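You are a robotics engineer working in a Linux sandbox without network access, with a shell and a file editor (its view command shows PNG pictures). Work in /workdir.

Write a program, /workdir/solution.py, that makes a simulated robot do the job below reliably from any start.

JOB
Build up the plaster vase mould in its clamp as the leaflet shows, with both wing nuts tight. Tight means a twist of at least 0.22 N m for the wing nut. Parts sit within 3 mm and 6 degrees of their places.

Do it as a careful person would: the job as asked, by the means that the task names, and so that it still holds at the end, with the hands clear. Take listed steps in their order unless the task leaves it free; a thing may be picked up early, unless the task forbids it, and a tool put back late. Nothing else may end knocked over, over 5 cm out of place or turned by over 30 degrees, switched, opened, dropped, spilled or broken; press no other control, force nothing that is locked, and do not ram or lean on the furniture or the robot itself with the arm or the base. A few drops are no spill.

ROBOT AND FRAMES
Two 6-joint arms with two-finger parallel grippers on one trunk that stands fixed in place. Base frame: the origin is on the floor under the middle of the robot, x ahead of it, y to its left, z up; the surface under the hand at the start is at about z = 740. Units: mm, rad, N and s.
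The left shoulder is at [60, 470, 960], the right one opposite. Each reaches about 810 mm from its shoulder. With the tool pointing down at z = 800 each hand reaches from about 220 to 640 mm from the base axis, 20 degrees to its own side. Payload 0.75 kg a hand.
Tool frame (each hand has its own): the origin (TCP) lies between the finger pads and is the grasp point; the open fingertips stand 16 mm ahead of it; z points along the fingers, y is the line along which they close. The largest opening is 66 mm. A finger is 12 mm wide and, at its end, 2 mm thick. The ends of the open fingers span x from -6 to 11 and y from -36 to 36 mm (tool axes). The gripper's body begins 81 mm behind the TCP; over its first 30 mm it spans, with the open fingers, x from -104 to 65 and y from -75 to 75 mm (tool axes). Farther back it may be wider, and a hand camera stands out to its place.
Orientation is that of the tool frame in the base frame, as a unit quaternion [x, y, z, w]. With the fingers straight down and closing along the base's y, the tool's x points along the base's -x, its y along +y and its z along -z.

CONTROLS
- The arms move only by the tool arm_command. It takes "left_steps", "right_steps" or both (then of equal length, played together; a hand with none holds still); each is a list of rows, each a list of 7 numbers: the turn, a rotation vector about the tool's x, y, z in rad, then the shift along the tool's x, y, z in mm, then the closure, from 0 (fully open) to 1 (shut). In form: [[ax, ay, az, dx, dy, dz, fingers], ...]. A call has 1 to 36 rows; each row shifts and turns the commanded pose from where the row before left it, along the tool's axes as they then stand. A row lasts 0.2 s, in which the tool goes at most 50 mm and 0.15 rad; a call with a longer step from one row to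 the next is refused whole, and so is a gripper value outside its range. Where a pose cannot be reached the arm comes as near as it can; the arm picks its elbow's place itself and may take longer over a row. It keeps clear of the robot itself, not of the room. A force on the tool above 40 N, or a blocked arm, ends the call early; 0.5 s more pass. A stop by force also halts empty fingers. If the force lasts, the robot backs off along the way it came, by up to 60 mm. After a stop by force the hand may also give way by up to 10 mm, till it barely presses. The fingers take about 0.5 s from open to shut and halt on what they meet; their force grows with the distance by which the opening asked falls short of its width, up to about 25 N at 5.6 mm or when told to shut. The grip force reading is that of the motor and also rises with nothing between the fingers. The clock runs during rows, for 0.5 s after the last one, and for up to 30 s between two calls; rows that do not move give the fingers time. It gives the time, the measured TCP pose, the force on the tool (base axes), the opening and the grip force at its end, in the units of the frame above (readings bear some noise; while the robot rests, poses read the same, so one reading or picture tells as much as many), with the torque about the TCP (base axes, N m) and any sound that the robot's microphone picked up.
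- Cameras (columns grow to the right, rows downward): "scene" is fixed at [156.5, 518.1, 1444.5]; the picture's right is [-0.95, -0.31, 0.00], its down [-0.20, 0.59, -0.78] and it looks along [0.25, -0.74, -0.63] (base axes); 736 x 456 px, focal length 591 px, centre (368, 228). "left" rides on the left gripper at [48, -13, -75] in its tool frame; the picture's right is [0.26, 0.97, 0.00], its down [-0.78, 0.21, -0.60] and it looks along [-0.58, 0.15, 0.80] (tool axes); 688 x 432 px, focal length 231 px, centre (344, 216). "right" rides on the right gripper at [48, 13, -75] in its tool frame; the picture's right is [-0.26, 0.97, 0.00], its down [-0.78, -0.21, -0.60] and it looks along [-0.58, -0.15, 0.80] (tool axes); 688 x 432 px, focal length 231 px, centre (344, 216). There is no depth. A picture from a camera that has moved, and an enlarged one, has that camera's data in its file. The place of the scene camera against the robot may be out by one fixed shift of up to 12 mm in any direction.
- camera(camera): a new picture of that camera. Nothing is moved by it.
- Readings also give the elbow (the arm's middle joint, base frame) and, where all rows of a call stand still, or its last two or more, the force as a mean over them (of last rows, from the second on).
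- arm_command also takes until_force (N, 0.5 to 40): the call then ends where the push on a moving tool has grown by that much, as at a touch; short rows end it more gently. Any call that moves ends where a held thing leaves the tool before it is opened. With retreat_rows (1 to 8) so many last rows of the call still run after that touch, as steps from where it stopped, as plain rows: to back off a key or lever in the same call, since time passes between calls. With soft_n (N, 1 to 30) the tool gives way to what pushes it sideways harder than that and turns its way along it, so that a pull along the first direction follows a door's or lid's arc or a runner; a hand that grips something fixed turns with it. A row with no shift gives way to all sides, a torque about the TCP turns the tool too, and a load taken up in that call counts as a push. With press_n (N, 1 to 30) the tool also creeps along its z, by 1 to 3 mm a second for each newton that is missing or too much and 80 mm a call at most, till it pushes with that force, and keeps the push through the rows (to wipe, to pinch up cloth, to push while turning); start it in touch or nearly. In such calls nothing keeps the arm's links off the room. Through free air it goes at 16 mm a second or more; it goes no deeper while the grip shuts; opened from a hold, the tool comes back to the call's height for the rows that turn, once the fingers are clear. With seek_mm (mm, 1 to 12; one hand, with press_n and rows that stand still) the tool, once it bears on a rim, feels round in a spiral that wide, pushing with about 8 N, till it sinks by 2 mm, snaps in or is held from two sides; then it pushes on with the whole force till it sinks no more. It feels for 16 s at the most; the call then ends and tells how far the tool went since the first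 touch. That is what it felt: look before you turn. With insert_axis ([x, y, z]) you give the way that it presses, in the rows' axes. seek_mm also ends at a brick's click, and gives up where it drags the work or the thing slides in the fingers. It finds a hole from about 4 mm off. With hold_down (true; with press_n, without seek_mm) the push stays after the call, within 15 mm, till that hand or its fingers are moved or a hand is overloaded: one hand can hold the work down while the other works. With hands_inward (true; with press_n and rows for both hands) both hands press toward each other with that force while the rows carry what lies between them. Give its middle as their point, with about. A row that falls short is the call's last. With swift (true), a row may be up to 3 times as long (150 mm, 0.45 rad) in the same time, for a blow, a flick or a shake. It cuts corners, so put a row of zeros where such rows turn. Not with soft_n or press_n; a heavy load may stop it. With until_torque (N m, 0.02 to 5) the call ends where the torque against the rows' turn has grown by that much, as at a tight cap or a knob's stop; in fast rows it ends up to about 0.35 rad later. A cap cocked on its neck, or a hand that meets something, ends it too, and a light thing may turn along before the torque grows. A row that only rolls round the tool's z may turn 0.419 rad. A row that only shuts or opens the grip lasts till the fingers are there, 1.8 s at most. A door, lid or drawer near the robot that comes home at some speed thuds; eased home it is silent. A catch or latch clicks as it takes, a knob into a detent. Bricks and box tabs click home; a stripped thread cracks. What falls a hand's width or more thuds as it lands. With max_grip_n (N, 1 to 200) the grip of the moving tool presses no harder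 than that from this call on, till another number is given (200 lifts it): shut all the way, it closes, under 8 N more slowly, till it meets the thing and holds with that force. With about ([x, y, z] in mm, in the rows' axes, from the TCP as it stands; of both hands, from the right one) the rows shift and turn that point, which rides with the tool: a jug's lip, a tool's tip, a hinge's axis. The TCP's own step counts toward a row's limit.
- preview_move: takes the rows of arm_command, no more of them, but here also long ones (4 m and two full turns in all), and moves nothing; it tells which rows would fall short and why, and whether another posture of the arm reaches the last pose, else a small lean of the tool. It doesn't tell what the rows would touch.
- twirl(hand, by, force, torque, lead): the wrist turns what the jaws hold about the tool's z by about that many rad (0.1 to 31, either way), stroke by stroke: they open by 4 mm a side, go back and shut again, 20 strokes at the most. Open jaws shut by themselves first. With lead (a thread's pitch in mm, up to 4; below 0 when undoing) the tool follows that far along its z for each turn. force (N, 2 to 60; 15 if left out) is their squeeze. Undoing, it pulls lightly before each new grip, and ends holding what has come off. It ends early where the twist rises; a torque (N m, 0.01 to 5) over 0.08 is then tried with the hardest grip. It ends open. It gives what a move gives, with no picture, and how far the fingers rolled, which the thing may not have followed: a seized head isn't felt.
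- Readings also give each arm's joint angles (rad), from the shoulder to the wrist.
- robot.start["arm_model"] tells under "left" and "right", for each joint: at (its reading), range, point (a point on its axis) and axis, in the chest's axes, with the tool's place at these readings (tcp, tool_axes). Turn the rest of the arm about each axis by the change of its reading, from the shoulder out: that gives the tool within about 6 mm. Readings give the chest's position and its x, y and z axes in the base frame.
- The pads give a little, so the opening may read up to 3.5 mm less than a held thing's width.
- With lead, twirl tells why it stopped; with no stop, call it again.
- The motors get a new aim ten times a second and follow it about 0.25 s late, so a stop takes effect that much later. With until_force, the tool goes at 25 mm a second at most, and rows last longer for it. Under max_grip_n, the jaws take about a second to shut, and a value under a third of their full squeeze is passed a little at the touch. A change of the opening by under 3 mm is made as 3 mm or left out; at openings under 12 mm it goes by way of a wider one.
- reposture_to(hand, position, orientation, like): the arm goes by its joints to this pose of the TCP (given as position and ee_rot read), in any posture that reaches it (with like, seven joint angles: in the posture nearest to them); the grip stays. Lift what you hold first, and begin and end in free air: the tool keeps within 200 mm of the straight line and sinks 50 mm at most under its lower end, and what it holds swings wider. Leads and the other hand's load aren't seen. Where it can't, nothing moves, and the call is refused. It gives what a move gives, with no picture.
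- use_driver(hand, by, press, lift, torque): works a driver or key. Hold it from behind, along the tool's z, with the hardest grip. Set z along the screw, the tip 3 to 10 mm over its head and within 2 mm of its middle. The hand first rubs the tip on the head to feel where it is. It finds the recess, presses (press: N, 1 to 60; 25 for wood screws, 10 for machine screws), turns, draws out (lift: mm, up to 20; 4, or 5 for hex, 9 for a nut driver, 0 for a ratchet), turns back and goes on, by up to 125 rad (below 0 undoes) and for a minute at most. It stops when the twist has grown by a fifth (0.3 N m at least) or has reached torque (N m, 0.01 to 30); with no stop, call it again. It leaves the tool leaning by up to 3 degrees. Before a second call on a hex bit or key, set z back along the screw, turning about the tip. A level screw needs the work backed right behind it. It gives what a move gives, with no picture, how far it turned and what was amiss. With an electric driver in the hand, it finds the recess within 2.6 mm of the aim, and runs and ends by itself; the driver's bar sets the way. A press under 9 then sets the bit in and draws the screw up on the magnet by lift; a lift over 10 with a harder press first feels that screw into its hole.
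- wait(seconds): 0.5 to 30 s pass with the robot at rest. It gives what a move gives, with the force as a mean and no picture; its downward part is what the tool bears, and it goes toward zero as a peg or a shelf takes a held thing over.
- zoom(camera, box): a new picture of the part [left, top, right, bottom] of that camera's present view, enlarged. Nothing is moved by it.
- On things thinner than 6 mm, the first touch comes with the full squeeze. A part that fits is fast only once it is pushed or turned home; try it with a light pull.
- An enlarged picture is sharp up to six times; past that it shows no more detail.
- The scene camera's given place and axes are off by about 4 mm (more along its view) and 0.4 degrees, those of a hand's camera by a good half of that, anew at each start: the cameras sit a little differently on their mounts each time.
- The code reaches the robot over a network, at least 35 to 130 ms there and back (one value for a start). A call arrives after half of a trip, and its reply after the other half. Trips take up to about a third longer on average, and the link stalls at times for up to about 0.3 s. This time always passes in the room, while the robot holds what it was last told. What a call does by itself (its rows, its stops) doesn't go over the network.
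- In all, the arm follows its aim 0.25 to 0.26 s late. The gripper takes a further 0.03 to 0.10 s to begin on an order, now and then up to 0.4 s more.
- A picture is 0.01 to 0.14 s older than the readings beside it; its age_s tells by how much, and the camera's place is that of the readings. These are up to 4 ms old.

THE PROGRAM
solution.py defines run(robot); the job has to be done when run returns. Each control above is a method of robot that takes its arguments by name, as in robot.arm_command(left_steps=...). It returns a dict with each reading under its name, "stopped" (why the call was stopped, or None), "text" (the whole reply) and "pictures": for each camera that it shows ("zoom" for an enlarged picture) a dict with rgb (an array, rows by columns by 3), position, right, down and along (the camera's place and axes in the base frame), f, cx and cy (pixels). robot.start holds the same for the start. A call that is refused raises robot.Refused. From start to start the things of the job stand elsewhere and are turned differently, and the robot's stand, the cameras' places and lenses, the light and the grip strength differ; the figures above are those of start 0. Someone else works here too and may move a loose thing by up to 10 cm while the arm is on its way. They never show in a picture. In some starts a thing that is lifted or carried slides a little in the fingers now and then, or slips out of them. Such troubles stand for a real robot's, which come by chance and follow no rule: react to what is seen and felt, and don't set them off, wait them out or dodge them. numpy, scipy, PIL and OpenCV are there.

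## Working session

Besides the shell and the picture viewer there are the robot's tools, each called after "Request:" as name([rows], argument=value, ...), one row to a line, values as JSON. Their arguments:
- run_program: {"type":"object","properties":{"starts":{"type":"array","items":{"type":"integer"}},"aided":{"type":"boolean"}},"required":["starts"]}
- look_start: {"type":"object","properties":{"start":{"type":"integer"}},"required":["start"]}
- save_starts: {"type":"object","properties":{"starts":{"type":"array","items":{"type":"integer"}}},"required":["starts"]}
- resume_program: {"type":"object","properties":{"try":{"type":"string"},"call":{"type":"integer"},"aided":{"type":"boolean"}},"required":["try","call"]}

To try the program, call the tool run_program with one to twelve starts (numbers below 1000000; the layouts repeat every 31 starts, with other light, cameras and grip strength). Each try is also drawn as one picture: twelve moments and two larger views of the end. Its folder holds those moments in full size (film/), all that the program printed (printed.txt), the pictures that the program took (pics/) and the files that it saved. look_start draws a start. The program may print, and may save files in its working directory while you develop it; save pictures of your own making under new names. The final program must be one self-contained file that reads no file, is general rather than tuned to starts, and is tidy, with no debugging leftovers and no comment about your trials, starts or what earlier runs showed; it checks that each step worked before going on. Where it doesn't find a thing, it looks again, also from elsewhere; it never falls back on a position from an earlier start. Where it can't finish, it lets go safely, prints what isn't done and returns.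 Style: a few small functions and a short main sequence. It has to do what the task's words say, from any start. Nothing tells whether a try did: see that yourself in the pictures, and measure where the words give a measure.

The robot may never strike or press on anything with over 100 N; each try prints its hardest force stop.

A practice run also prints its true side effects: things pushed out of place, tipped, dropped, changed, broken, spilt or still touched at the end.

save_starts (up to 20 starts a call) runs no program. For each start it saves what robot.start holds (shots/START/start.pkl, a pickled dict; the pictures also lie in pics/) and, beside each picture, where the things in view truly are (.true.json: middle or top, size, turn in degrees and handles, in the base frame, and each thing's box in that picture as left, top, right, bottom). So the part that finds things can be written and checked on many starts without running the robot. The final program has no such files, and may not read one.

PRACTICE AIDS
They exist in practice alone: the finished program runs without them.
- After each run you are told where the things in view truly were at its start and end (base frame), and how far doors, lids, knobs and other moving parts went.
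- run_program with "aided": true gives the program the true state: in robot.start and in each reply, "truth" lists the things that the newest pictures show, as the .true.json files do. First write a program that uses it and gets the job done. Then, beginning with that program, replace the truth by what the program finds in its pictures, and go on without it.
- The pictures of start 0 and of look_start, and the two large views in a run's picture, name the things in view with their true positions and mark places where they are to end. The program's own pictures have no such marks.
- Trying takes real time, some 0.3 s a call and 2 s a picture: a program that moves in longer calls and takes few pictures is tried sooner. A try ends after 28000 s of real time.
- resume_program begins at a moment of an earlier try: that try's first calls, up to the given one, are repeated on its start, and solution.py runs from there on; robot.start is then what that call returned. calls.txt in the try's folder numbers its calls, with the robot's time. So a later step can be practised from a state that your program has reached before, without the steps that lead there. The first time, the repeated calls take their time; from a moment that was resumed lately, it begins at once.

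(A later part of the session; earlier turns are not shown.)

```bash
cd /workdir; cat src/s7*.py
```

```text
# --------------------------------------------------------------- planning

Grasp = collections.namedtuple("Grasp", "pose width opening twist use cost")


def grasps(point, yaws, leans, width, opening, depth=5, twist=0, use="final", cost=0, frame=np.eye(4)):
    """Grasps whose fingertips go down to a point, with the lowest depth mm of their pads centred on it.
    The fingers close across the heading yaw and lean along it. With twist they come in askew and
    turn the thing as they close. use is "final" if the grasp may put the thing in its place, "give"
    if it leaves room for the other hand, "level" if it needs an undisturbed thing, else "shift"."""
    outline = np.array([[-16.1, 0, -24], [-1.7, 0, 16.44], [8, 0, 16.44], [16.1, 0, -24]])
    found = []
    for lean in turn(Y, PI - np.array(leans) * DEG):
        x, _, z = apply(lean, sample(outline[:-1], outline[1:], .5)[0]).T
        x = x[z < z.min() + depth]
        tips = shift(-(x.min() + x.max()) / 2, 0, -z.min()) @ lean
        poses = frame @ shift(*point) @ turn(Z, np.array(yaws) * DEG) @ tips
        found += [Grasp(T, width, opening, twist * DEG, use, cost) for T in poses]
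    return found


def nut_grasps():
    """Across the wing tips from above; for a lying nut also by the hub's ends, or across it."""
    lying = functools.partial(grasps, depth=7, frame=inv(LYING))
    return [*grasps((0, 0, 8), (-90, 90), range(-28, 29, 4), 38, 54, 10),
            *lying((0, -5.5, 5.5), (0, 180), range(-21, 22, 7), 11, 24, use="give"),
            *lying((0, -5.5, 5.5), (0, 180), (-42, -35, -28, 28, 35, 42), 11, 24, use="shift", cost=3),
            *lying((0, -5.5, 9), (-20, 20, 160, 200), LEANS, 14, 30, use="shift", cost=8),
            *lying((0, -16, 2.5), (-90, 90), LEANS, 38, 54, use="level", cost=2),
            *lying((0, -16, 2.5), (-90, 90), (-50, -45, -40, 40, 45, 50), 38, 54, use="level", cost=4),
            *lying((5, -9.7, 2), (45, 65, 225, 245), LEANS, 32, 48, use="level", cost=7),
            *lying((-5, -9.7, 2), (-45, -65, 135, 115), LEANS, 32, 48, use="level", cost=7)]


AROUND, LEANS = range(0, 360, 15), range(-42, 43, 7)
GRASPS = {
    "foot piece": grasps((0, 0, 18.7), AROUND, LEANS, 36, 56),
    "mould half": [g for twist in (0, -15, 15, -30, 30) for g in grasps(
        (0, 22, 64.5), (0, 180), range(-30, 31, 5), 28, 42 + abs(twist) / 3, 9, twist, cost=abs(twist) / 8)]
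    + [g for side in (-1, 1) for g in grasps(
        (22.6 * side, 20.3, 62), (-48 * side, 180 - 48 * side), LEANS, 44, 58, 10, use="shift", cost=8)]
    + [g for side in (-1, 1) for g in grasps(
        (26 * side, 6, 64), (-73 * side, 180 - 73 * side), range(-36, 37, 4), 26, 42, 8, use="shift", cost=14)],
    "band": [g for y in (-1, 1) for yaw in (-1, 1)
             for g in grasps((0, 52 * y, 3), [90 * yaw], y * yaw * np.arange(-40, -9, 5), 11.5, 30)],
    "collar": grasps((0, 0, 12), AROUND, LEANS, 54, OPEN, 6),
    "bar": [g for opening in (64, 56) for g in grasps(
        (0, 0, 2.8), (0, 180), range(-36, 37, 4), 46, opening, cost=(64 - opening) / 4)],
    "wing nut": nut_grasps()}
BODY = body_shape()


def obstacles(world, but=()):
    """(shape, pose) of all that stands in a hand's way."""
    found = [(t.shape, t.pose) for t in world.things if t.pose is not None and not t.holder and t not in but]
    if world.clamp.pose is not None:
        found.append((fence_shape(world.back), shift(*world.clamp.pose[:3, 3])))
    return found


def hand(T, opening):
    return [(finger_shape(opening), T), (BODY, T)]


def clearance(shape, T, others, limit=25.0):
    """For each pose of a shape, its distance from the nearest of the others, if under limit."""
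    gaps = np.full(len(T), limit)
    for other, U in others:
        M = inv(U) @ T
        middle = apply(M, shape.middle[None])[:, 0]
        near = norm(middle - middle.clip(other.low, other.high), axis=1) < shape.radius + limit
        if near.any():
            gaps[near] = np.min([gaps[near], other.gaps(apply(M[near], shape.wire), limit),
                                 shape.gaps(apply(inv(M[near]), other.wire), limit)], 0)
    return gaps


def stand_clearance(points):
    """How far rows of points keep from the room that the robot reserves for its own stand."""
    return (points[..., ::2] - [185, 833]).max(-1).min(-1)


def arm_clearance(arm, T, others, opening=OPEN):
    """The same for the gripper's body and the forearm, and with the table and the robot's stand."""
    _, elbow, wrist, _, read = arm.frames(arm.joints(T)[0])
    forearm = np.linspace(elbow[:, :3, 3], wrist[:, :3, 3], 16, axis=1)
    return np.min([*(shape.gaps(apply(inv(U), forearm), 75) - 50 for shape, U in others),
                   clearance(BODY, T, others), apply(T, np.vstack(BODY.corners))[..., 2].min(-1) - TABLE,
                   stand_clearance(apply(read, BODY.wire)) + 11,
                   stand_clearance(apply(read, finger_shape(opening).wire)) + 1], 0)


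def clear_of(T, up=40):
    """The pose from which the fingers come in to a grasp at T."""
    return shift(z=up) @ T @ shift(z=-15)


def strain(arm, T, margin=1.0):
    """How awkward it is to work at the tool poses T; infinite if the arm cannot."""
    costs, corners = np.full(T.shape[:-2], np.inf), np.vstack(BODY.corners)
    upright = (T[..., 2, 2] < -.6) & ((T[..., 2, :3] @ corners.T).min(-1) + T[..., 2, 3] > TABLE)
    q, possible = arm.joints(T[upright])
    q, upright[upright] = q[possible], possible
    F, cost = arm.forward(q), 8 * (1 + T[upright][:, 2, 2])
    possible = stand_clearance(apply(F, corners)) > -12
    for q in (q, arm.inverse(clear_of(F))):
        room = np.minimum(q - arm.low, arm.high - q)
        possible &= (room > margin * np.array([0, .02, .18, .1, .05, .1])).all(-1)
        cost += 2.5 * (np.maximum(0, 1 - room / [.3, .1, .55, 2.2, .4, .5]) ** 2).sum(-1)
    costs[upright] = np.where(possible, cost, np.inf)
    return costs


def crowding(arm, grasp, T, others, finger_room):
    """The cost of what stands near the hand while it works at T."""
    T = np.array([T, clear_of(T, 0), clear_of(T, 20), clear_of(T)])
    gap = min(arm_clearance(arm, T, others, grasp.opening).min() + 2,
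              clearance(finger_shape(grasp.opening), T, finger_room).min())
    return max(0, 40 / (gap + 1) - 2) if gap > 1 else np.inf


def free_spots(world, thing, others, gap):
    """Poses on the table in which a thing could be set down."""
    clamp = world.clamp.pose[:2, 3]
    points = lattice(clamp + [[-195, -195], [101, 261]], 1.9 * gap, TABLE)
    T = (shift(*points.T)[:, None] @ turn(Z, np.arange(12) * PI / 6)).reshape(-1, 4, 4)
    T = np.concatenate([T @ rest for rest in thing.rests[:2]])
    T = T[apply(T, thing.shape.wire)[..., 0].min(1) > clamp[0] - 235]
    return np.random.default_rng(0).permutation(T[clearance(thing.shape, T, others, gap) == gap])[:900]


def air_spots(giver):
    """Poses in which one hand can hold a nut out to the other."""
    facing = turn(Z, PI * (giver.sign < 0)) @ turn(X, PI / 4) @ turn(Z, np.array([-25, 0, 25]) * DEG)
    return [*shift(320, 0, 850) @ facing, *shift(320, 0, 940) @ facing]


def cheapest(leave, arrive, goal, first):
    """The best chain of (stop, option) pairs from stop 0 to a goal, by way of one of the first stops."""
    value = np.where(goal, 0, np.inf)
    for _ in range(4):
        onward = arrive + value[:, None]
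        value = np.where(goal, 0, (leave + onward.min(0)).min(1))
    chain, stop = [], 0
    while not goal[stop]:
        allowed = onward if chain else np.where(first[:, None], onward, np.inf)
        total = leave[stop] + allowed.min(0)
        if not np.isfinite(total.min()) or len(chain) > 10:
            return []
        chain += [(stop, total.argmin()), (allowed[:, total.argmin()].argmin(), total.argmin())]
        stop = chain[-1][0]
    return chain


def rules(thing, stops, options):
    """Extra costs of leaving each stop with each option, and of arriving there."""
    kind, giver = (np.array(column)[:, None] for column in list(zip(*stops))[1:])
    use, sign = np.array([g.use for _, g in options]), np.array([arm.sign for arm, _ in options])
    takes, gives = (use == "final") & (sign == -giver), (use == "give") & (sign == giver)
    leave = np.where(giver, takes, (kind == "start") & (not thing.holder) | (kind == "table") & (use != "level"))
    arrive = np.where(kind == "air", gives, (kind == "table") | (kind == "goal") & (use == "final"))
    if thing.holder:
        leave[:, -1] = kind[:, 0] == "start"
    extra = [12 + g.cost + 30 * (g.use == "level" and thing.disturbed and not thing.holder) for _, g in options]
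    return np.where(leave, extra, np.inf), np.where(arrive, 0, np.inf)


def plan(world, thing, goals, direct=True, ahead=()):
    """The first leg of the best way to bring a thing to one of its goals, by way of the table or the other
    hand if need be; unless direct it leads to the table, clear of the parts that go in before (ahead).
    Returns the arm, the grasp, the thing's pose at the leg's end and the kind of that stop."""
    holder, options = thing.holder, list(itertools.product(world.arms, GRASPS[thing.name]))
    now, loose = obstacles(world, [thing]), obstacles(world, [thing, *(t for t in world.things if t.placed)])
    stops = [(world.where(thing), "start", holder.sign if holder and holder.grasp.use == "give" else 0)]
    stops += [(T, "goal", 0) for T in goals]
    if thing in world.nuts:
        stops += [(T, "air", arm.sign) for arm in world.arms for T in air_spots(arm)]
    if holder:
        options.append((holder, holder.grasp._replace(pose=inv(thing.pose), twist=0, cost=0)))

    def crowded(stop, k):
        (place, kind, giver), (arm, grasp) = stops[stop], options[k]
        others = now + list(ahead) * (kind != "start")
        if holder and giver == holder.sign != arm.sign:
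            others = others + hand(place @ inv(thing.pose), holder.width)
        if kind == "start" and lowest(finger_shape(grasp.opening), T[stop, k]) < TABLE + .3:
            return np.inf
        return crowding(arm, grasp, T[stop, k], others, loose if kind == "goal" else others)

    for gap in (0, 20.0, 9.0)[not direct:]:
        stops += [(T, "table", 0) for T in free_spots(world, thing, now + list(ahead), gap)] if gap else []
        kind = np.array([kind for _, kind, _ in stops])
        T = np.array([place for place, _, _ in stops])[:, None] @ np.array([g.pose for _, g in options])
        T[0] = [entry(world, thing, g) for _, g in options]
        leave, arrive = rules(thing, stops, options)
        cost, checked = np.full(leave.shape, np.inf), set()
        for arm in world.arms:
            wanted = np.isfinite(np.minimum(leave, arrive)) & [a is arm for a, _ in options]
            cost[wanted] = strain(arm, T[wanted]) + 1
        if holder:
            cost[1:, -1], cost[0, -1] = strain(holder, T[1:, -1], .2), 0
            checked.add((0, len(options) - 1))
        first = direct | (kind == "table")
        while not checked.issuperset(chain := cheapest(leave + cost, arrive + cost, kind == "goal", first)):
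            for pair in set(chain) - checked:
                cost[pair] += crowded(*pair) - 1
            checked.update(chain)
        if chain and (gap or sum(cost[pair] for pair in chain) < 9 * len(chain)):
            return *options[chain[1][1]], *stops[chain[1][0]][:2]
    raise Trouble(f"found no way to move the {thing.name}")


def entry(world, thing, grasp):
    return world.where(thing) @ turn(Z, grasp.twist) @ grasp.pose


def lowest(shape, T):
    return apply(T, shape.wire)[:, 2].min()


def eased(length):
    """Fractions of a way, slow at both ends, one for each row."""
    return (1 - np.cos(np.linspace(0, PI, int(np.ceil(length / 22)) + 2))) / 2


def rising(arm, q, height):
    """Joint path that raises the hand from q, drawing it in where the arm would be too short."""
    T, wrist = arm.forward(q), arm.frames(q)[2][:3, 3] - arm.base[:3, 3]
    up = height * eased(height)
    reach = np.sqrt(np.maximum(max(norm(wrist), 590) ** 2 - (wrist[2] + up) ** 2, 0)) / norm(wrist[:2])
    path = arm.inverse(shift(*np.outer(wrist[:2], np.minimum(reach - 1, 0)), up) @ T)
    return np.clip(path, np.minimum(arm.low, q), np.maximum(arm.high, q))


def room(world, arm, T):
    """For each tool pose, how far the hand and what it holds keep from all else."""
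    other, opening = world.other(arm), round(arm.width if arm.held else OPEN * (1 - arm.closure))
    others = obstacles(world) + hand(other.tool(), other.width)
    gaps = [arm_clearance(arm, T, others, opening) + 5, clearance(finger_shape(opening), T, others)]
    if arm.held:
        gaps.append(clearance(arm.held.shape, T @ arm.held.pose, others))
    return np.min(gaps, 0)


def route(world, arm, q):
    """Joint paths to q: up and across, as high as the hand has to go, and then down. None if there is no clear way."""
    def rated(path, escape=False):
        gaps = room(world, arm, arm.tool(path))
        return path, ((25 - gaps) ** 2).sum() / 10 + 1e4 * (gaps.min() < (min(0, gaps[0] - 2) if escape else 0))

    @functools.cache
    def lift(at_end, height):
        return rated(rising(arm, q if at_end else arm.q, height), True)

    best = None, 1e4
    for i, j in sorted(itertools.product((0, 40, 80, 130, 190), repeat=2), key=sum):
        cost = (i + j) / 4
        if cost < best[1] and (cost := cost + lift(False, i)[1] + lift(True, j)[1]) < best[1]:
            up, down = lift(False, i)[0], lift(True, j)[0]
            turned = down[-1] - up[-1]
            across, more = rated(up[-1] + turned * eased(norm(turned * [600, 600, 400, 250, 250, 250]))[:, None])
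            if cost + more < best[1]:
                best = ([*up[1:-1], *across], list(down[-2::-1]) * (j > 0)), cost + more
    return best[0]


def draw_out(world, arm):
    """Takes the hand a little way from what is too near or overhangs it."""
    steps = np.vstack([np.zeros(3), [0, 0, 30], *(ring(r, z, n=12) for r in (15, 30, 45) for z in (0, 20))])
    half_way, T = shift(*steps.T / 2) @ arm.tool(), shift(*steps.T) @ arm.tool()
    merit = np.minimum(room(world, arm, T), 12) + np.minimum(room(world, arm, half_way), 6) - norm(steps, axis=1) / 15
    arm.move(T[np.argmax(merit - 99 * ~arm.joints(T)[1])], step=4)


def ways(world, arm, T):
    q, possible = arm.joints(T)
    if not possible:
        raise Trouble(f"the {arm.side} arm does not reach")
    paths = route(world, arm, q)
    if paths is None:
        draw_out(world, arm)
        paths = route(world, arm, q)
    if paths is None:
        raise Trouble(f"found no clear way for the {arm.side} arm")
    return paths


def travel(world, arm, T):
    over, down = ways(world, arm, T)
    arm.follow(over + down)
```

```bash
cd /workdir; cat src/s8*.py src/s9*.py
```

```text
# ---------------------------------------------------------------- looking

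def look(world, arm, anew=None):
    """Takes a picture with an arm's camera and learns from it. Returns which things were there."""
    arm.view = View(world.robot.camera(camera=arm.side)["pictures"][arm.side])
    world.moved(arm)
    return world.see(arm, arm.view, anew)


def park(world, arm):
    T = shift(230, 400 * arm.sign, 1080) @ turn(Y, PI)
    if norm((arm.tool() - T)[:3, 3]) > 70:
        travel(world, arm, T)


def call_up(world, arm):
    """Gets the other arm out of this one's way, unless it is holding something out."""
    if not world.other(arm).held:
        park(world, world.other(arm))


def view_from(world, arm, point, yaw, distance=370):
    """Points the camera past the open fingers at a place, leaning as far as the reach demands."""
    eye = arm.lens[:3, 3] + distance * np.array([-.2, .05 * arm.sign, .98])
    T = shift(*point) @ turn(Z, yaw) @ turn(Y, PI - np.arange(-5, 36, 5) * DEG) @ shift(*-eye)
    cost = strain(arm, T) + (25 - arm_clearance(arm, T, obstacles(world)))
    if cost.min() > 20:
        return False
    call_up(world, arm)
    arm.closure = 0.0
    travel(world, arm, T[cost.argmin()])
    return True


def bench(world):
    """The part of the table on which things may lie."""
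    return world.clamp.pose[:2, 3] + [[-260, -330], [200, 330]]


def find_clamp(world):
    zone = np.array([[300, -300], [700, 250]])
    for y, arm in itertools.product((-30, -130, 70), world.arms):
        if view_from(world, arm, (470, y, TABLE), -45 * DEG * arm.sign, 400):
            look(world, arm)
            T, score = search(world, world.clamp, [Shot(world, arm, zone)], zone)
            world.put(world.clamp, T @ turn(Z, PI * (np.sin(heading(T)) < 0)), [40, 40, .1, .05, .05, 10])
            world.learn(world.relative(arm, world.clamp)[1], np.diag(np.array([6, 6, 1e3, 9, 9, .04]) ** -2.), np.zeros(6))
            if world.measure(arm, arm.view, world.clamp) and world.clamp.support > .65:
                return
            world.clamp.pose = None
    raise Trouble("the clamp was not found")


def locate(world, thing, shots):
    """Searches pictures for a thing; it stays as it was thought to be if they do not show it."""
    before, thing.pose = thing.pose, None
    T, score = search(world, thing, shots, bench(world))
    thing.pose = before
    if score > .32:
        world.put(thing, T, thing.on_table(4))
    return score > .32


def survey(world, turned=0.0):
    """Looks over the table from both sides and searches for the things that are lost."""
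    shots = []
    for arm in world.arms:
        for x, y, yaw in ((0, 0, -45), (-140, 190, 0), (90, 190, 0), (-20, 200, -60)):
            if view_from(world, arm, world.clamp.pose[:3, 3] + [x, y * arm.sign, 0], yaw * DEG * arm.sign + turned):
                look(world, arm)
                shots.append(Shot(world, arm, bench(world)))
    for thing in world.things:
        if thing.pose is None and locate(world, thing, shots):
            x, y, z = (apply(thing.pose, thing.shape.wire) - world.clamp.pose[:3, 3]).T
            world.back = int(np.max((x - z / 2 + 10)[abs(y + 50) < 215], initial=world.back))


def search_for(world, things):
    """Looks over the table, each time from other sides, till these things are found."""
    for turned in (0, .4, -.4):
        if any(thing.pose is None for thing in things):
            survey(world, turned)
    for thing in things:
        if thing.pose is None:
            raise Trouble(f"the {thing.name} was not found")


def inspect(world, arm, thing, yaws):
    """Looks at a thing in the clamp from above, from one of some sides; it may have tipped."""
    middle = apply(thing.pose, thing.shape.middle[None])[0]
    for viewer, yaw in itertools.product((arm, world.other(arm)), yaws):
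        if view_from(world, viewer, middle, yaw * DEG * viewer.sign, 270):
            world.loosen(thing, [3, 3, 5, 8, 8, 3])
            if look(world, viewer, thing)[thing] and thing.support > .6:
                return
    thing.pose = None
    raise Trouble(f"the {thing.name} does not show in the clamp")


def find_again(world, arm, thing):
    """Checks a thing's pose from close by; someone may have moved it."""
    world.loosen(thing, [1.5, 1.5, 0, 0, 0, 1.5])
    if look(world, arm)[thing] and thing.support > .6:
        return
    world.doubt(arm)
    thing.disturbed = True
    if thing.placed:
        inspect(world, arm, thing, (-45, 0, -80))
    elif not thing.holder and not locate(world, thing, [Shot(world, arm, bench(world))]):
        thing.pose = None
    raise Trouble(f"the {thing.name} is not where it was")


def check_hold(world, arm, slide=.5):
    """Measures how the held thing sits in the fingers. Returns how far it has moved in them, or None
    if it does not show there."""
    thing, before = arm.held, apply(arm.held.pose, arm.held.shape.wire)
    for spread in (slide, 4):
        world.loosen(thing, spread * np.array([1, .3, 1, 1, 3, 1]))
        seen = look(world, arm, thing if spread > slide else None)[thing]
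        if arm.width > 4 and (seen is None or seen and (thing.support > .6 or spread > slide)):
            return norm(apply(thing.pose, thing.shape.wire) - before, axis=1).max()
    return None


def confirm_hold(world, arm, slide=.5):
    moved = check_hold(world, arm, slide)
    if moved is None:
        raise Trouble(f"the {arm.held.name} does not show in the fingers")
    if moved > 8:
        raise Slid(f"the {arm.held.name} has slid in the fingers")


# --------------------------------------------------------------- handling

def reach_for(world, arm, thing, grasp):
    """Brings the open fingers round a thing. Returns whether they got there."""
    call_up(world, arm)
    arm.closure = 1 - grasp.opening / OPEN
    travel(world, arm, clear_of(entry(world, thing, grasp)))
    find_again(world, arm, thing)
    arm.move(clear_of(entry(world, thing, grasp), 15))
    find_again(world, arm, thing)
    T = entry(world, thing, grasp)
    arm.move(clear_of(T, 0), T @ shift(z=-10))
    arm.trim(T @ shift(z=-10), TIPS, [1.5, 1.5, 3, .04, .04, .04])
    if norm(arm.offset(T @ shift(z=-10), TIPS)[:3]) > 6:
        return False
    arm.move(T, step=4)
    return True


def pick(world, arm, thing, grasp):
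    """Takes a thing from where it lies, or from the other hand."""
    giver = thing.holder
    if reach_for(world, arm, thing, grasp):
        T, lay = arm.tool(), world.where(thing)
        arm.grip(0)
        if -6 < arm.width - grasp.width < 4 + grasp.cost:
            arm.held, arm.grasp, thing.disturbed = thing, grasp, True
            spread = [1.5, 1, 1.5, 2.5, 6, 3 + grasp.cost * (grasp.use != "final") * 2]
            world.put(thing, inv(T) @ lay @ turn(Z, grasp.twist), spread, arm)
            if giver:
                giver.held = None
                giver.grip(giver.width + 10)
                giver.move(giver.tool() @ shift(z=-50), step=5)
                park(world, giver)
            arm.move(shift(z=30) @ arm.tool(), step=6)
            if check_hold(world, arm) is not None or giver:
                thing.placed = False
                if clearance(thing.shape, world.where(thing)[None], obstacles(world)[-1:])[0] < 6:
                    draw_out(world, arm)
                return
            arm.move(T, step=4, touching=True)
            world.put(thing, lay, thing.on_table(3))
    let_go(arm, grasp.opening)
    thing.disturbed = True
    world.loosen(thing, thing.on_table(5))
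    find_again(world, arm, thing)
    raise Trouble(f"the fingers missed the {thing.name}")


def carry(world, arm, place):
    """Takes the held thing to a pose. It may swing or slide on the way, so it is looked at before it goes down."""
    for path in filter(None, ways(world, arm, place @ inv(arm.held.pose))):
        arm.follow(path)
        confirm_hold(world, arm)


def let_go(arm, opening):
    """Opens the fingers and backs out."""
    arm.held = None
    arm.grip(min(opening, OPEN))
    T = arm.tool()
    arm.move(clear_of(T, 0), clear_of(T), step=6)


def set_down(world, arm, spot):
    """Puts the held thing on the table, and looks where it has stayed."""
    thing = arm.held
    try:
        carry(world, arm, shift(z=30) @ spot)
    except Trouble as trouble:
        if isinstance(trouble, Slid) or arm.width < 4:
            raise
        travel(world, arm, shift(z=30) @ spot @ inv(thing.pose))
    T = spot @ inv(thing.pose)
    T = shift(z=max(0, TABLE + 1 - lowest(finger_shape(arm.width), T))) @ T
    arm.move(shift(z=8) @ T)
    arm.trim(shift(z=8) @ T, TIPS, [4, 4, 3, .02, .02, .06], 3)
    arm.sink((arm.tool() - T)[2, 3] + 1)
    world.put(thing, spot, thing.on_table(3.5))
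    let_go(arm, arm.width + 12)
    if not look(world, arm)[thing]:
        world.loosen(thing, thing.on_table(5))
        find_again(world, arm, thing)


Seat = collections.namedtuple("Seat", "on places rim slack tolerance aside", defaults=[0])


def line_up(world, arm, entry, slack):
    """Brings the held thing to rest 4 mm above the tool pose entry(), within slack."""
    thing, size = arm.held, arm.held.shape.radius
    within = [slack, slack, 2, max(.015, .7 / size), max(.015, .7 / size), 1.4 * slack / size]

    def above():
        return arm.tool(arm.raised(arm.joints(entry())[0], 4))

    arm.move(shift(z=6) @ above())
    confirm_hold(world, arm)
    arm.move(above(), step=3)
    for _ in range(3):
        arm.trim(above(), thing.pose[:3, 3], within, 6)
        confirm_hold(world, arm, .2)
        if abs(arm.offset(above(), thing.pose[:3, 3]) / within).max() < 1.6:
            break
    arm.settle(1)


def insert(world, arm, seat, place):
    """Lowers the held thing into its seat. seat.rim above it, it has to be within seat.slack."""
    thing = arm.held
    underside = thing.shape.wire[thing.shape.wire[:, 2] < .1]

    def target(up, aside=0):
        return shift(z=up) @ seat.on() @ place @ shift(y=aside) @ inv(thing.pose)

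    def heights():
        return apply(inv(seat.on() @ place) @ world.where(thing), underside)[:, 2]

    def sink_to(height):
        arm.sink(heights().mean() - height)
        for other in world.things:
            if other.placed:
                world.loosen(other, [.6, .6, .1, .1, .1, .4])
        check_hold(world, arm)

    carry(world, arm, target(seat.rim + 22, seat.aside ** 2) @ thing.pose)
    for guess in shift(*np.vstack([np.zeros((2, 3)), ring(2.5 * seat.slack, 0, n=5)[[0, 2, 4, 1, 3]]]).T):
        line_up(world, arm, lambda: guess @ target(seat.rim, seat.aside), seat.slack)
        if thing in world.nuts:
            if start_thread(world, arm):
                return
        else:
            sink_to(max(2, seat.rim - 9))
            if heights().mean() < seat.rim - 3 and heights().max() < seat.rim - 1:
                arm.move(target(3), step=2, touching=True)
                arm.trim(target(3, -.1 * seat.aside), thing.pose[:3, 3], [.7, .7, 2.5, .02, .02, .015], 5)
                sink_to(-1.5)
                if heights().mean() < 3.5:
                    return
        arm.move(shift(z=max(0, seat.rim + 8 - heights().mean())) @ arm.tool(), touching=True)
    raise Trouble(f"the {thing.name} does not go into its place")


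def sits(thing, seat, ease=0.0):
    """Whether a thing is in its place: sideways, upwards, and in its turn."""
    v = vector(inv(seat.on() @ seat.places) @ thing.pose)
    v = v[abs(v[:, 5]).argmin()]
    misfit = np.array([norm(v[:2]), abs(v[2]), norm(v[3:5 + (len(seat.places) < 3)]) / DEG])
    return (misfit < [min(seat.tolerance + ease, 3), 3, 4]).all()


def leave_in_place(world, arm, seat, ease):
    """Lets go of the thing in its seat and checks it, in doubt from a second side."""
    thing = arm.held
    world.put(thing, world.where(thing), [1.5, 1.5, 1.5, 1, 1, 2])
    thing.placed = True
    let_go(arm, arm.width + 12)
    if thing in world.nuts:
        return find_again(world, arm, thing)
    for yaws in (-45, 0, -80), (-80, 0, -45):
        inspect(world, arm, thing, yaws)
        if sits(thing, seat, ease):
            return
    raise Trouble(f"the {thing.name} does not sit right")


def recover(world, thing):
    """After trouble: notes whether the thing has left the fingers."""
    arm = thing.holder
    if arm and arm.width < 4:
        thing.pose = thing.holder = None
        let_go(arm, OPEN)
    if thing.pose is None:
        thing.placed = False


def bring(world, thing, seat, ahead=()):
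    """Puts a thing in its seat. If other parts are to go in first (ahead), only moves it
    to where it can be had afterwards."""
    direct, troubles, seatings = not ahead, [], 0
    for _ in range(40):
        search_for(world, [thing])
        try:
            arm, grasp, T, kind = plan(world, thing, seat.on() @ seat.places, direct, ahead)
            if arm is not thing.holder:
                pick(world, arm, thing, grasp)
            elif kind == "air":
                carry(world, arm, T)
            elif kind == "table":
                set_down(world, arm, T)
                direct = True
                if ahead:
                    return
            else:
                insert(world, arm, seat, inv(seat.on()) @ T)
                seatings += 1
                return leave_in_place(world, arm, seat, (seatings - 1) / 2)
        except Slid as trouble:
            note(trouble)
        except Trouble as trouble:
            troubles.append(trouble)
            if len(troubles) > 7:
                raise
            note(trouble)
            recover(world, thing)
            direct = not ahead and not (thing.holder and len(troubles) % 2 == 0)
    raise Trouble(f"the {thing.name} does not get to its place")


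def note(trouble):
    print("Trying again:", trouble)


# --------------------------------------------------------------- screwing

def start_thread(world, arm):
    """Turns the held nut a little way onto its rod, pressing lightly. Returns whether it then resists a pull."""
    nut = arm.held
    arm.follow(arm.raised(arm.q, -np.arange(2, 11, 2)), touching=True)
    axis = shift(*world.where(nut)[:3, 3])
    path, possible = arm.joints(axis @ turn(Z, -np.arange(1, 11) * 6 * DEG) @ inv(axis) @ shift(z=-2) @ arm.tool())
    path = path[np.logical_and.accumulate(possible & (abs(np.diff([arm.q, *path], axis=0)).max(1) < .3))]
    if len(path):
        arm.follow(path, touching=True)
    low = arm.tool()[2, 3]
    arm.follow(arm.raised(arm.q, [4, 8]), touching=True)
    if arm.tool()[2, 3] > low + 3.5:
        return False
    arm.follow(arm.raised(arm.q, [-.5]), touching=True)
    return True


def fork_post(world, nut):
    """The arm, and the tilt of its hand, with which a nut is best turned."""
    tilts = turn(Z, np.arange(12) * PI / 6)[:, None] @ turn(Y, np.arange(0, 29, 2) * DEG)
    tilts = (tilts @ turn(Z, -np.arange(12) * PI / 6)[:, None]).reshape(-1, 1, 4, 4)
    T = shift(*nut.pose[:3, 3]) @ tilts @ turn(Y, PI) @ turn(Z, np.arange(4) * PI / 2) @ shift(z=-26)
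    cost = np.array([strain(arm, T, .5).min(1) for arm in world.arms]) + 40 * (1 - tilts[:, 0, 2, 2])
    side, k = np.unravel_index(cost.argmin(), cost.shape)
    return world.arms[side], tilts[k, 0]


def fork_pose(world, arm, nut, tilt):
    """The hand with its fingertips on both sides of the hub, between the wings, rolled well back."""
    height = world.bar.pose[2, 3] + 14 + 6 + 15 * np.sqrt(1 - tilt[2, 2] ** 2)
    T = shift(*nut.pose[:2, 3], height) @ tilt @ turn(Z, heading(nut.pose) + np.array([0, PI])) @ turn(Y, PI)
    T = T @ turn(Z, .25) @ shift(z=-16.44)
    return T[abs(arm.joints(T)[0][:, 5] + 1.3).argmin()]


def stroke(world, arm, nut, tilt, torque):
    """Turns a nut as far as the wrist goes, with the open fingers as a fork. Returns whether it resists with that torque."""
    arm.closure = 1 - 26 / OPEN
    travel(world, arm, fork_pose(world, arm, nut, tilt) @ shift(z=-30))
    find_again(world, arm, nut)
    T = fork_pose(world, arm, nut, tilt)
    arm.move(T @ shift(z=-18), T, step=5, touching=True)
    arm.trim(T, np.array([0, 0, 16.44]), [1.5, 1.5, 1.5, .06, .06, .15], 4)
    start, tight = arm.q[5], False
    if arm.roll(2.85 - arm.aim[5], until_torque=.15):
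        while arm.aim[5] < 2.95 and not tight:
            arm.roll(.04)
            tight = arm.twist > torque
    nut.pose = nut.pose @ turn(Z, -max(0, arm.q[5] - start - .6))
    world.loosen(nut, [.3, .3, .7, .5, .5, 12])
    arm.roll(arm.q[5] - .3 - arm.aim[5])
    arm.send([arm.aim])
    arm.move(arm.tool() @ shift(z=-30), step=6)
    return tight


def screw(world, nut, torque):
    """Runs a nut down onto the bar and tightens it."""
    arm, tilt = fork_post(world, nut)
    call_up(world, arm)
    for _ in range(22):
        try:
            if stroke(world, arm, nut, tilt, torque):
                find_again(world, arm, nut)
                if (nut.pose - world.bar.pose)[2, 3] < 18.5:
                    return
        except Trouble as trouble:
            if nut.pose is None:
                raise
            note(trouble)
    raise Trouble("a wing nut does not get tight")


# ------------------------------------------------------------------- job

def seats(world):
    """Where the parts go, as the leaflet shows; the halves and the nuts have two seats each."""
    def on(*things):
        return lambda: shift(*np.mean([t.pose[:2, 3] for t in things], 0) - world.clamp.pose[:2, 3]) @ world.clamp.pose

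    def places(z, count, x=0, first=0):
        return shift(x, 0, z) @ turn(Z, first + np.arange(count) * 2 * PI / count)

    clamp, foot, mould = on(world.clamp), on(world.foot, world.foot, world.clamp), on(*world.halves)
    return {world.foot: Seat(clamp, places(18, 2), 8, .8, 1.6),
            world.halves[0]: Seat(foot, places(36, 1, first=PI), 10, .8, 2, 2),
            world.halves[1]: Seat(foot, places(36, 1), 10, .8, 2, 4),
            world.band: Seat(mould, places(80.5, 2), 36, .8, 2.5),
            world.collar: Seat(mould, places(108.5, 24), 8, .7, 2.5),
            world.bar: Seat(clamp, places(138.5, 2), 24, .5, 2.5),
            world.nuts[0]: Seat(clamp, places(159, 24, -ROD_X), 3, .5, 3),
            world.nuts[1]: Seat(clamp, places(159, 24, ROD_X), 3, .5, 3)}


def can_bring(world, thing, seat, ahead=()):
    try:
        return bool(plan(world, thing, seat.on() @ seat.places, not ahead, ahead))
    except Trouble:
        return False


def fetch_forward(world, seat):
    """Moves the later parts out from behind the clamp while the hands can still get at them."""
    for thing in world.band, world.collar, world.bar, *world.nuts:
        before = itertools.takewhile(lambda t: t is not thing and t not in world.nuts, seat)
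        ahead = [(t.shape, world.clamp.pose @ seat[t].places[0]) for t in before]
        x, y = thing.pose[:2, 3] - world.clamp.pose[:2, 3]
        if x > 50 and abs(y) < 190 and not thing.disturbed and can_bring(world, thing, seat[thing], ahead):
            bring(world, thing, seat[thing], ahead)


def close_mould(world, seat):
    """Sets in the far half, slides the near one against it, and sees that neither has shifted the other."""
    first, second = world.halves
    if not can_bring(world, first, seat[first]):
        seat[first], seat[second], first, second = seat[second], seat[first], second, first
    for half in first, second, first, second:
        if not half.placed or not sits(half, seat[half], .7):
            bring(world, half, seat[half])


def build(world):
    find_clamp(world)
    search_for(world, world.things)
    world.halves.sort(key=lambda half: -half.pose[0, 3])
    world.nuts.sort(key=lambda nut: nut.pose[1, 3])
    seat = seats(world)
    fetch_forward(world, seat)
    bring(world, world.foot, seat[world.foot])
    fetch_forward(world, seat)
    close_mould(world, seat)
    for thing in world.band, world.collar, world.bar:
        bring(world, thing, seat[thing])
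    for nut, torque in zip(world.nuts, (SNUG, TIGHT)):
        bring(world, nut, seat[nut])
        screw(world, nut, torque)
    screw(world, world.nuts[0], TIGHT)


def withdraw(world, arm):
    """Puts down what the hand still holds, and takes the hand clear of the work."""
    if arm.held:
        spots = free_spots(world, arm.held, obstacles(world), 20.0)
        cost = strain(arm, spots @ inv(arm.held.pose), .2) + norm((spots - arm.tool())[:, :2, 3], axis=1) / 50
        for spot in spots[np.argsort(cost)[:4]]:
            with contextlib.suppress(Trouble):
                if arm.held:
                    set_down(world, arm, spot)
    with contextlib.suppress(Trouble):
        if arm.held:
            arm.move(shift(z=TABLE - lowest(arm.held.shape, world.where(arm.held))) @ arm.tool(), until_force=8)
            let_go(arm, arm.width + 12)
        park(world, arm)


def run(robot):
    world = World(robot)
    try:
        build(world)
        print("The mould is built up in its clamp and both wing nuts are tight.")
    except (Trouble, robot.Refused) as trouble:
        missing = [thing.name for thing in world.things[1:] if not thing.placed]
        print(f"Not finished: {trouble}. Not in place: {', '.join(missing) or 'nothing'}. The wing nuts are not both tight.")
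    for arm in world.arms:
        withdraw(world, arm)
```

```bash
cd /workdir; for f in harness.py sum.sh x1.py x5.py res.py tplan.py tr.py why.py crop.py mont.py off.py sub.py; do echo "#### $f"; cat dev/$f; done
```

```text
#### harness.py

# ======================= development harness =======================
import pickle, time, os, sys, traceback
np.set_printoptions(precision=1, suppress=True, linewidth=220)
class Dbg: calls = 0; pics = 0; t0 = time.time(); f = None; truth = None; world = None
def log(*a):
    if Dbg.f is None: Dbg.f = open('log.txt', 'w')
    print('%3d' % Dbg.calls, *a, file=Dbg.f, flush=True)
class Spy:
    def __init__(s, robot): s.r = robot; s.start = robot.start; s.Refused = robot.Refused
    def __getattr__(s, name):
        f = getattr(s.r, name)
        def g(**k):
            Dbg.calls += 1
            r = f(**k)
            if r.get('pictures'): Dbg.pic = list(r['pictures'].values())[0]
            if r.get('truth'): Dbg.truth = r['truth']
            if r.get('stopped'): log('STOPPED', name, r['stopped'])
            for l in r['text'].split('\n'):
                if 'sound' in l or 'heard' in l or 'short' in l or name in ('twirl',) and not l.startswith(('left', 'right', 'chest', 'clock')): log('TEXT', l[:200])
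            return r
        return g
def fmt(v): return np.array2string(np.r_[v[:3], np.array(v[3:]) / DEG], separator=' ')
def overlay(w, arm, scale=1):
    v = arm.view; im = cv2.resize(np.uint8((v.rgb - 4).clip(0, 255)), None, fx=scale, fy=scale)
    for t in w.things:
        if t.pose is None: continue
        M = w.relative(arm, t)[0]; i = visible(v, t.shape, M, w.blockers(arm, t))
        for u in (v.project(apply(M, t.shape.points[i])) + .5) * scale - .5: cv2.circle(im, (int(u[0] * 8), int(u[1] * 8)), 4, (255, 0, 0), -1, cv2.LINE_AA, 3)
    return im
_look = look
def look(world, arm):
    before = arm.tool(); hb = arm.held.pose.copy() if arm.held else None
    state = pickle.dumps(snapshot(world))
    seen = _look(world, arm)
    os.makedirs('ov', exist_ok=True); cv2.imwrite('ov/%03d.jpg' % Dbg.calls, overlay(world, arm)[..., ::-1]); open('ov/%03d.pkl' % Dbg.calls, 'wb').write(state)
    pickle.dump((arm.side, {**Dbg.pic, 'rgb': cv2.imencode('.png', np.asarray(Dbg.pic['rgb']))[1]}, Dbg.truth), open('ov/%03d.pic' % Dbg.calls, 'wb'))
    log('look', arm.side[0], ' '.join('%s%s%d' % (t.name[:2], '' if s else '!', 100 * t.support) for t, s in seen.items() if s is not None), 'dtool', fmt(arm.offset(before, TIPS)),
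        '' if hb is None else 'dheld' + fmt(vector(inv(hb) @ arm.held.pose)))
    return seen
def snapshot(w):
    return dict(arms=[{k: (tuple(v) if k == 'grasp' and v else v if k != 'held' or v is None else w.things.index(v)) for k, v in a.__dict__.items() if k not in ('robot', 'view', 'reply')} for a in w.arms],
                things=[{k: (v if k != 'holder' or v is None else w.arms.index(v)) for k, v in t.__dict__.items() if k not in ('shape', 'rests')} for t in w.things],
                cov=w.covariance, last=[w.last[a] for a in w.arms], back=w.back, calls=Dbg.calls)
def restore(w, s):
    for a, d in zip(w.arms, s['arms']):
        a.__dict__.update(d); a.grasp = a.grasp and Grasp(*a.grasp); a.held = None if d['held'] is None else w.things[d['held']]
    for t, d in zip(w.things, s['things']):
        t.__dict__.update(d); t.holder = None if d['holder'] is None else w.arms[d['holder']]
    w.covariance, w.back, Dbg.calls = s['cov'], s['back'], s['calls']; w.last = dict(zip(w.arms, s['last']))
def traced(name, show=lambda *a, **k: '', after=lambda r, *a, **k: None, owner=None):
    f = getattr(owner, name) if owner else globals()[name]
    def g(*a, **k):
        s = show(*a, **k)
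        if s is not None: log(name.upper(), s, 't%d' % (time.time() - Dbg.t0))
        r = f(*a, **k); s = after(r, *a, **k)
        if s is not None: log(' ', name, s)
        return r
    if owner: setattr(owner, name, g)
    else: globals()[name] = g
def rel(w, t): return fmt(np.r_[(inv(w.clamp.pose) @ w.where(t))[:3, 3], vector(inv(w.clamp.pose) @ w.where(t))[3:]])
acos = lambda v: np.arccos(np.clip(v, -1, 1))
none = lambda *a, **k: None
traced('pick', lambda w, a, t, g: '%s %s w%g lean %d tw %d at %s' % (a.side, t.name, g.width, acos(-entry(w, t, g)[2, 2]) / DEG, g.twist / DEG, rel(w, t)), lambda r, w, a, t, g: 'in hand vs plan ' + fmt(vector(g.pose @ t.pose)))
traced('set_down'); traced('insert', after=lambda r, w, a, *_: rel(w, a.held)); traced('survey'); traced('find_clamp')
traced('travel', none, lambda r, w, a, T: fmt(a.offset(T, TIPS)))
traced('locate', none, lambda r, w, t, s: '%s %s %s' % (t.name, r, rel(w, t) if r else ''))
traced('search', none, lambda r, w, t, *a: '%s %.2f' % (t.name, r[1]))
traced('release', none, lambda r, w, a, *_: ' '.join(t.name[:2] + rel(w, t) for t in w.things[1:] if t.pose is not None and norm((t.pose - w.clamp.pose)[:2, 3]) < 90))
traced('move', none, lambda r, a, *P, **k: '%s miss %s F %s' % ('touch' if k.get('touching') else '', fmt(a.offset(P[-1], a.held.pose[:3, 3] if a.held else TIPS)), np.array(a.reply[a.side + '_force'])), Arm)
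traced('trim', none, lambda r, a, T, p, *_: '%s %s' % (r, fmt(a.offset(T, p))), Arm)
traced('grip', none, lambda r, a, o, *_, **k: '%g -> %.1f %.1fN' % (o, a.width, a.reply[a.side + '_finger_force']), Arm)
traced('roll', none, lambda r, a, by, **k: '%.2f -> %.2f aim %.2f twist %.2f F %s' % (by, a.q[5], a.aim[5], a.twist, np.array(a.reply[a.side + '_force'])), Arm)
traced('plan', none, lambda r, w, t, *a: '%s %s %s w%g lean %d t%d' % (r[0].side, r[3], r[1].use, r[1].width, acos(-(r[2] @ r[1].pose)[2, 2]) / DEG, time.time() - Dbg.t0))
traced('misfit', none, lambda r, t, s: '%s %s' % (t.name, r))
traced('start_thread', after=lambda r, w, a: '%s %s' % (r, rel(w, a.held)))
traced('follow', none, lambda r, a, P, **k: None if not k.get('touching') or len(P) > 12 or not a.held else '%s F %s' % (rel(Dbg.world, a.held), np.array(a.reply[a.side + '_force'])), Arm)
traced('fork_post', none, lambda r, w, n: '%s %d' % (r[0].side, acos(r[1][2, 2]) / DEG))
traced('fork_pose', none, lambda r, w, a, n, t: rel(w, n))
traced('screw', lambda w, *a: save(w) or ''); traced('bring', lambda w, t, *a: save(w) or t.name)
def note(t): log('TROUBLE', t)
def save(w):
    Dbg.world = w
    pickle.dump(snapshot(w), open('state%03d.pkl' % Dbg.calls, 'wb')); log('SAVED', Dbg.calls)
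#### sum.sh
#!/bin/bash
# one line per run: parts with their calls, troubles
for d in "$@"; do echo "== $d"; awk '/ BRING | SCREW /{printf "%s %s%s ", $1, ($2=="SCREW"?"SCREW":$3), ""} / misfit /{sub(/.*\[/,"["); printf "%s ", $0} /TROUBLE|STOPPED|TEXT|DONE|Error/{printf "\n   %s\n", substr($0,1,130)}' /workdir/runs/$d/log.txt | grep -v '^ *$' | uniq; echo; done
#### x1.py
def run(robot):
    w = World(Spy(robot))
    try:
        build(w); log('DONE t%d' % (time.time() - Dbg.t0)); print('DONE')
    except Exception:
        log(traceback.format_exc()); print(traceback.format_exc()[-100:])
#### x5.py
def run(robot):
    w = resumed(robot)
    try:
        for thing, seat in steps(w):
            if not thing.placed: bring(w, thing, seat)
            if thing in w.nuts and thing.pose[2, 3] > 894.5: screw(w, thing, .4)
        for arm in w.arms: park(w, arm)
        log('DONE t%d' % (time.time() - Dbg.t0)); print('DONE')
    except Exception:
        log(traceback.format_exc()); print(traceback.format_exc()[-100:])
#### res.py
"""res.py RUN CALL: writes dev/state.py with that saved state, for resume_program"""
import pickle,sys,base64,zlib,os
import numpy as np
run,call=sys.argv[1],int(sys.argv[2])
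S=pickle.load(open('/workdir/runs/009_start1/log.pkl','rb'))['start']
S={k:v for k,v in S.items() if k not in('truth','text')}; S['pictures']={k:{a:b for a,b in v.items() if a!='rgb'} for k,v in S['pictures'].items()}
f=f'/workdir/runs/{run}/state{call:03d}.pkl'
if not os.path.exists(f): f=f'/workdir/runs/{run}/ov/{call:03d}.pkl'
blob=base64.b64encode(zlib.compress(pickle.dumps((S,pickle.load(open(f,'rb')))))).decode()
open('/workdir/dev/state.py','w').write(f'''
def resumed(robot):
    import base64, zlib, types
    S, state = pickle.loads(zlib.decompress(base64.b64decode("{blob}")))
    w = World(types.SimpleNamespace(start=S)); restore(w, state); w.robot = Spy(robot); Dbg.world = w
    for a in w.arms:
        a.robot = w.robot; q = a.q; a.read(robot.start)
        if abs(q - a.q).max() > .01: a.aim = a.q + a.sag + a.PLAY * a.way
    return w
''')
#### tplan.py
exec(open('/workdir/dev/off.py').read())
L=pickle.load(open('/workdir/runs/009_start1/log.pkl','rb'))
def why(w,t):
    out=[]
    for arm in w.arms:
        G=GRASPS[t.name]; E=np.array([entry(w,t,g) for g in G]); c=strain(arm,E); ok=np.flatnonzero(np.isfinite(c)); best=(-99,'')
        for k in ok:
            U=E[k]; U=np.array([U, clear_of(U,0),clear_of(U,20),clear_of(U)])
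            names=[o.name for o in w.things if o is not t]+['fence']; r=[]
            for n,o in zip(names,obstacles(w,[t])):
                r+=[(arm_clearance(arm,U,[o]).min()+2,'body-'+n),(clearance(finger_shape(G[k].opening),U,[o]).min(),'fing-'+n)]
            m=min(r)
            if m[0]>best[0]: best=(round(float(m[0]),1),m[1],int(lean(U[0])),round(float(c[k]),1))
        out.append((arm.side[0],len(ok),*best))
    return str(out)
def lean(T): return round(np.arccos(-T[2,2])/DEG)
def setup(st):
    w=World(Rb(L['start'])); put_truth(w,st); C=w.clamp.pose
    for t in w.things[1:]:
        x,y,z=(apply(t.pose,t.shape.wire)-C[:3,3]).T
        w.back=int(np.max((x-z/2+10)[abs(y+50)<215],initial=w.back))
    return w
def bring(w,t,seat,ahead=()):
    global out
    out+='|'+'*'*bool(ahead)+t.name[:2]
    for _ in range(12):
        try: arm,g,T,kind=plan(w,t,seat.on()@seat.places,not ahead,ahead)
        except Trouble:
            out+=' FAIL'+('held' if t.holder else why(w,t))
            if t.holder: t.holder.held=t.holder=None
            if not ahead: t.pose=seat.on()@seat.places[0]; t.placed=True
            return
        if arm is not t.holder:
            E=entry(w,t,g); out+=' %s%d'%(arm.side[0],lean(E))+('t%d'%(g.twist/DEG) if g.twist else '')+({11:'h',14:'H',32:'D',44:'C'}.get(g.width,''))
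            if t.holder: t.holder.held=None
            arm.q=arm.joints(E if not t.holder else shift(z=35)@E)[0]; t.pose=inv(g.pose); t.holder=arm; arm.held=t; arm.grasp=g; arm.width=g.width; t.disturbed=True
        else:
            out+='/%d'%lean(T@g.pose)+{'air':'A','goal':'','table':'T' if T[2,2]>.9 else 'L'}[kind]
            if kind=='air': arm.q=arm.joints(T@g.pose)[0]; continue
            t.pose=T; t.holder=arm.held=None
            if kind=='goal': t.placed=True; return
            if ahead: return
def screw(w,n,tq):
    global out
    a,t=fork_post(w,n); out+=' s%s%d'%(a.side[0],round(np.arccos(t[2,2])/DEG))
find_clamp=park=lambda *a:None
if __name__=='__main__':
  for st in map(int,sys.argv[1:]):
    w=setup(st); t0=time.time(); out=''; build(w)
    print(st,w.back,out,round(time.time()-t0),flush=True)
#### tr.py
import pickle,sys,glob
# tr.py RUN name call... : truth of the named things
run,name=sys.argv[1:3]
calls=[int(c) for c in sys.argv[3:]] or sorted(int(f[-7:-4]) for f in glob.glob(f'/workdir/runs/{run}/ov/*.pic'))
last=None
for c in calls:
    s,p,t=pickle.load(open(f'/workdir/runs/{run}/ov/{c:03d}.pic','rb'))
    o=' | '.join('%s %s y%g t%g'%(x['name'][-4:],[int(v) for v in x['centre']],x['yaw'],x['tilt']) for x in t if any(n in x['name'] for n in name.split(',')))
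    if o and o!=last: print(c,o); last=o
#### why.py
import sys; sys.argv=['x']
exec(open('/workdir/dev/tplan.py').read().split("if __name__")[0])
def table(w,t,G,arms=None,top=12):
  rows=[]
  for arm in arms or w.arms:
    E=np.array([entry(w,t,g) for g in G]); c=strain(arm,E)
    for k in np.flatnonzero(np.isfinite(c)):
        U=E[k]; U=np.array([U, clear_of(U,0),clear_of(U,20),clear_of(U)]); r=[]
        names=[o.name for o in w.things if o is not t]+['fence']
        for n,o in zip(names,obstacles(w,[t])):
            r+=[(round(arm_clearance(arm,U,[o]).min()+2,1),'body-'+n),(round(clearance(finger_shape(G[k].opening),U,[o]).min(),1),'fing-'+n)]
        own=clearance(finger_shape(G[k].opening),U[:2],[(t.shape,t.pose)]).min()
        rows.append((min(r),arm.side[0],G[k].width,int(G[k].twist/DEG),lean(U[0]),round(c[k],1),round(clearance(BODY,U,obstacles(w)[-1:]).min(),1),round(own,1),int(np.arctan2(U[0,1,2],U[0,0,2])/DEG),int(U[0,2,0]>0)))
  for r in sorted(rows,reverse=True)[:top]: print(r)
if __name__=='__main__':
  w=setup(17); t=max(w.halves,key=lambda t:t.pose[0,3])
  table(w,t,GRASPS[t.name]); print()
  G=[g for side in (-1,1) for g in grasps((26.8*side,6,66),(-90,90),range(-49,50,7),25,38,8,use='shift')]
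  table(w,t,G); print()
  G=[g for side in (-1,1) for g in grasps((26*side,11,66),(-68*side,180-68*side),range(-49,50,7),27,42,8,use='shift')]
  table(w,t,G); print()
  w=setup(16); t=max(w.nuts,key=lambda t:t.pose[0,3]); print(w.back)
  table(w,t,GRASPS[t.name])
#### crop.py
exec(open('/workdir/dev/off.py').read())
# usage: crop.py out name run:call ...   -> raw + overlay crops round the named thing nearest to the tool
def crop(run,call,name,half=45,scale=4):
    w,arm,pic=at(run,call)
    t=min([t for t in w.things if t.name.startswith(name) and t.pose is not None],key=lambda t:norm((w.where(t)-arm.tool())[:3,3]))
    M=w.relative(arm,t)[0]; u=arm.view.project(apply(M,t.shape.middle[None]))[0]
    half=int(max(half,1.3*t.shape.radius*231/M[2,3])); scale=180/half
    out=[]
    for im in (cv2.resize(np.asarray(pic['rgb']),None,fx=scale,fy=scale,interpolation=cv2.INTER_CUBIC),overlay(w,arm,pic,scale)):
        c=cv2.getRectSubPix(im,(360,360),tuple(map(float,u*scale))).copy(); cv2.putText(c,f'{run[-7:]}:{call} {t.support:.2f}',(3,14),0,.45,(255,255,0)); out.append(c)
    return out
if __name__=='__main__':
    ims=[]
    for a in sys.argv[3:]:
        r,c=a.split(':'); ims+=crop(r,int(c),sys.argv[2])
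    grid(ims,sys.argv[1],4)
#### mont.py
import sys
from PIL import Image, ImageDraw
def mont(files, out, cols=2, scale=1.0, rot=False):
    ims=[Image.open(f).convert('RGB') for f in files]
    w=int(max(i.width for i in ims)*scale); h=int(max(i.height for i in ims)*scale)
    rows=(len(ims)+cols-1)//cols
    W=Image.new('RGB',(w*cols,h*rows))
    for k,i in enumerate(ims):
        if rot: i=i.rotate(180)
        i=i.resize((int(i.width*scale),int(i.height*scale)),Image.LANCZOS)
        ImageDraw.Draw(i).text((3,3),files[k].split('/')[-1],fill=(255,255,0))
        W.paste(i,((k%cols)*w,(k//cols)*h))
    W.save(out)
if __name__=='__main__':
    a=sys.argv[1:]
    rot=False
    if a[0]=='-r': rot=True; a=a[1:]
    mont(a[3:],a[0],int(a[1]),float(a[2]),rot)
#### off.py
import pickle,sys,time,glob,os
from PIL import Image
for f in sorted(glob.glob('/workdir/src/s[0-9]*.py')): exec(compile(open(f).read(),f,'exec'))
exec(open('/workdir/dev/truth.py').read())
np.set_printoptions(precision=2,suppress=True,linewidth=200)
class Rb:
    def __init__(s,start): s.start=start
def overlay(w,arm,pic,scale=1,extra=()):
    v=View(pic); im=cv2.resize(np.asarray(pic['rgb']),None,fx=scale,fy=scale,interpolation=cv2.INTER_CUBIC)
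    for t in [*w.things,w.fingers]:
        if t.pose is None: continue
        M=w.relative(arm,t)[0]; i=visible(v,t.shape,M,w.blockers(arm,t))
        for u in (v.project(apply(M,t.shape.points[i]))+.5)*scale-.5: cv2.circle(im,(int(u[0]*8),int(u[1]*8)),4,(255,0,0),-1,cv2.LINE_AA,3)
    return im
def grid(ims,out,cols=2):
    ims=list(ims)+[ims[0]*0]*(-len(ims)%cols)
    Image.fromarray(np.vstack([np.hstack(ims[i:i+cols]) for i in range(0,len(ims),cols)])).save(out)
exec(open('/workdir/dev/harness.py').read().split('_look = look')[0].split('def overlay')[0])
exec('def snapshot'+open('/workdir/dev/harness.py').read().split('def snapshot')[1].split('def traced')[0])
import json
START=pickle.load(open('/workdir/runs/009_start1/log.pkl','rb'))['start']
def load_pic(path):
    j=json.load(open(path[:-4]+'.json')); j['rgb']=np.array(Image.open(path).convert('RGB')); return j
def at(run,call,see=True):
    """world as it was at the look of that call"""
    w=World(Rb(START)); restore(w,pickle.load(open(f'/workdir/runs/{run}/ov/{call:03d}.pkl','rb')))
    f=f'/workdir/runs/{run}/ov/{call:03d}'
    if os.path.exists(f+'.pic'):
        side,pic,w.truth=pickle.load(open(f+'.pic','rb')); pic['rgb']=cv2.imdecode(pic['rgb'],1); arm=w.arms[side=='left']
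    else:
        l=[l for l in open(f'/workdir/runs/{run}/log.txt') if l.startswith('%3d look'%call)][0]; arm=w.arms[l.split()[2]=='l']
        pic=load_pic(f'/workdir/runs/{run}/pics/000_{arm.side}.png'); pic['rgb']=np.array(Image.open(f+'.jpg'))
    arm.view=View(pic); w.moved(arm)
    if see: w.see(arm,arm.view)
    return w,arm,pic
#### sub.py
def sub(f,*pairs):
    f='/workdir/'+f; s=open(f).read()
    for a,b in zip(pairs[::2],pairs[1::2]):
        assert a in s,(f,a); s=s.replace(a,b)
    open(f,'w').write(s)
def between(f,a,b,new):
    f='/workdir/'+f; s=open(f).read(); i=s.index(a); j=s.index(b,i) if b else len(s)
    open(f,'w').write(s[:i]+new+s[j:])
```

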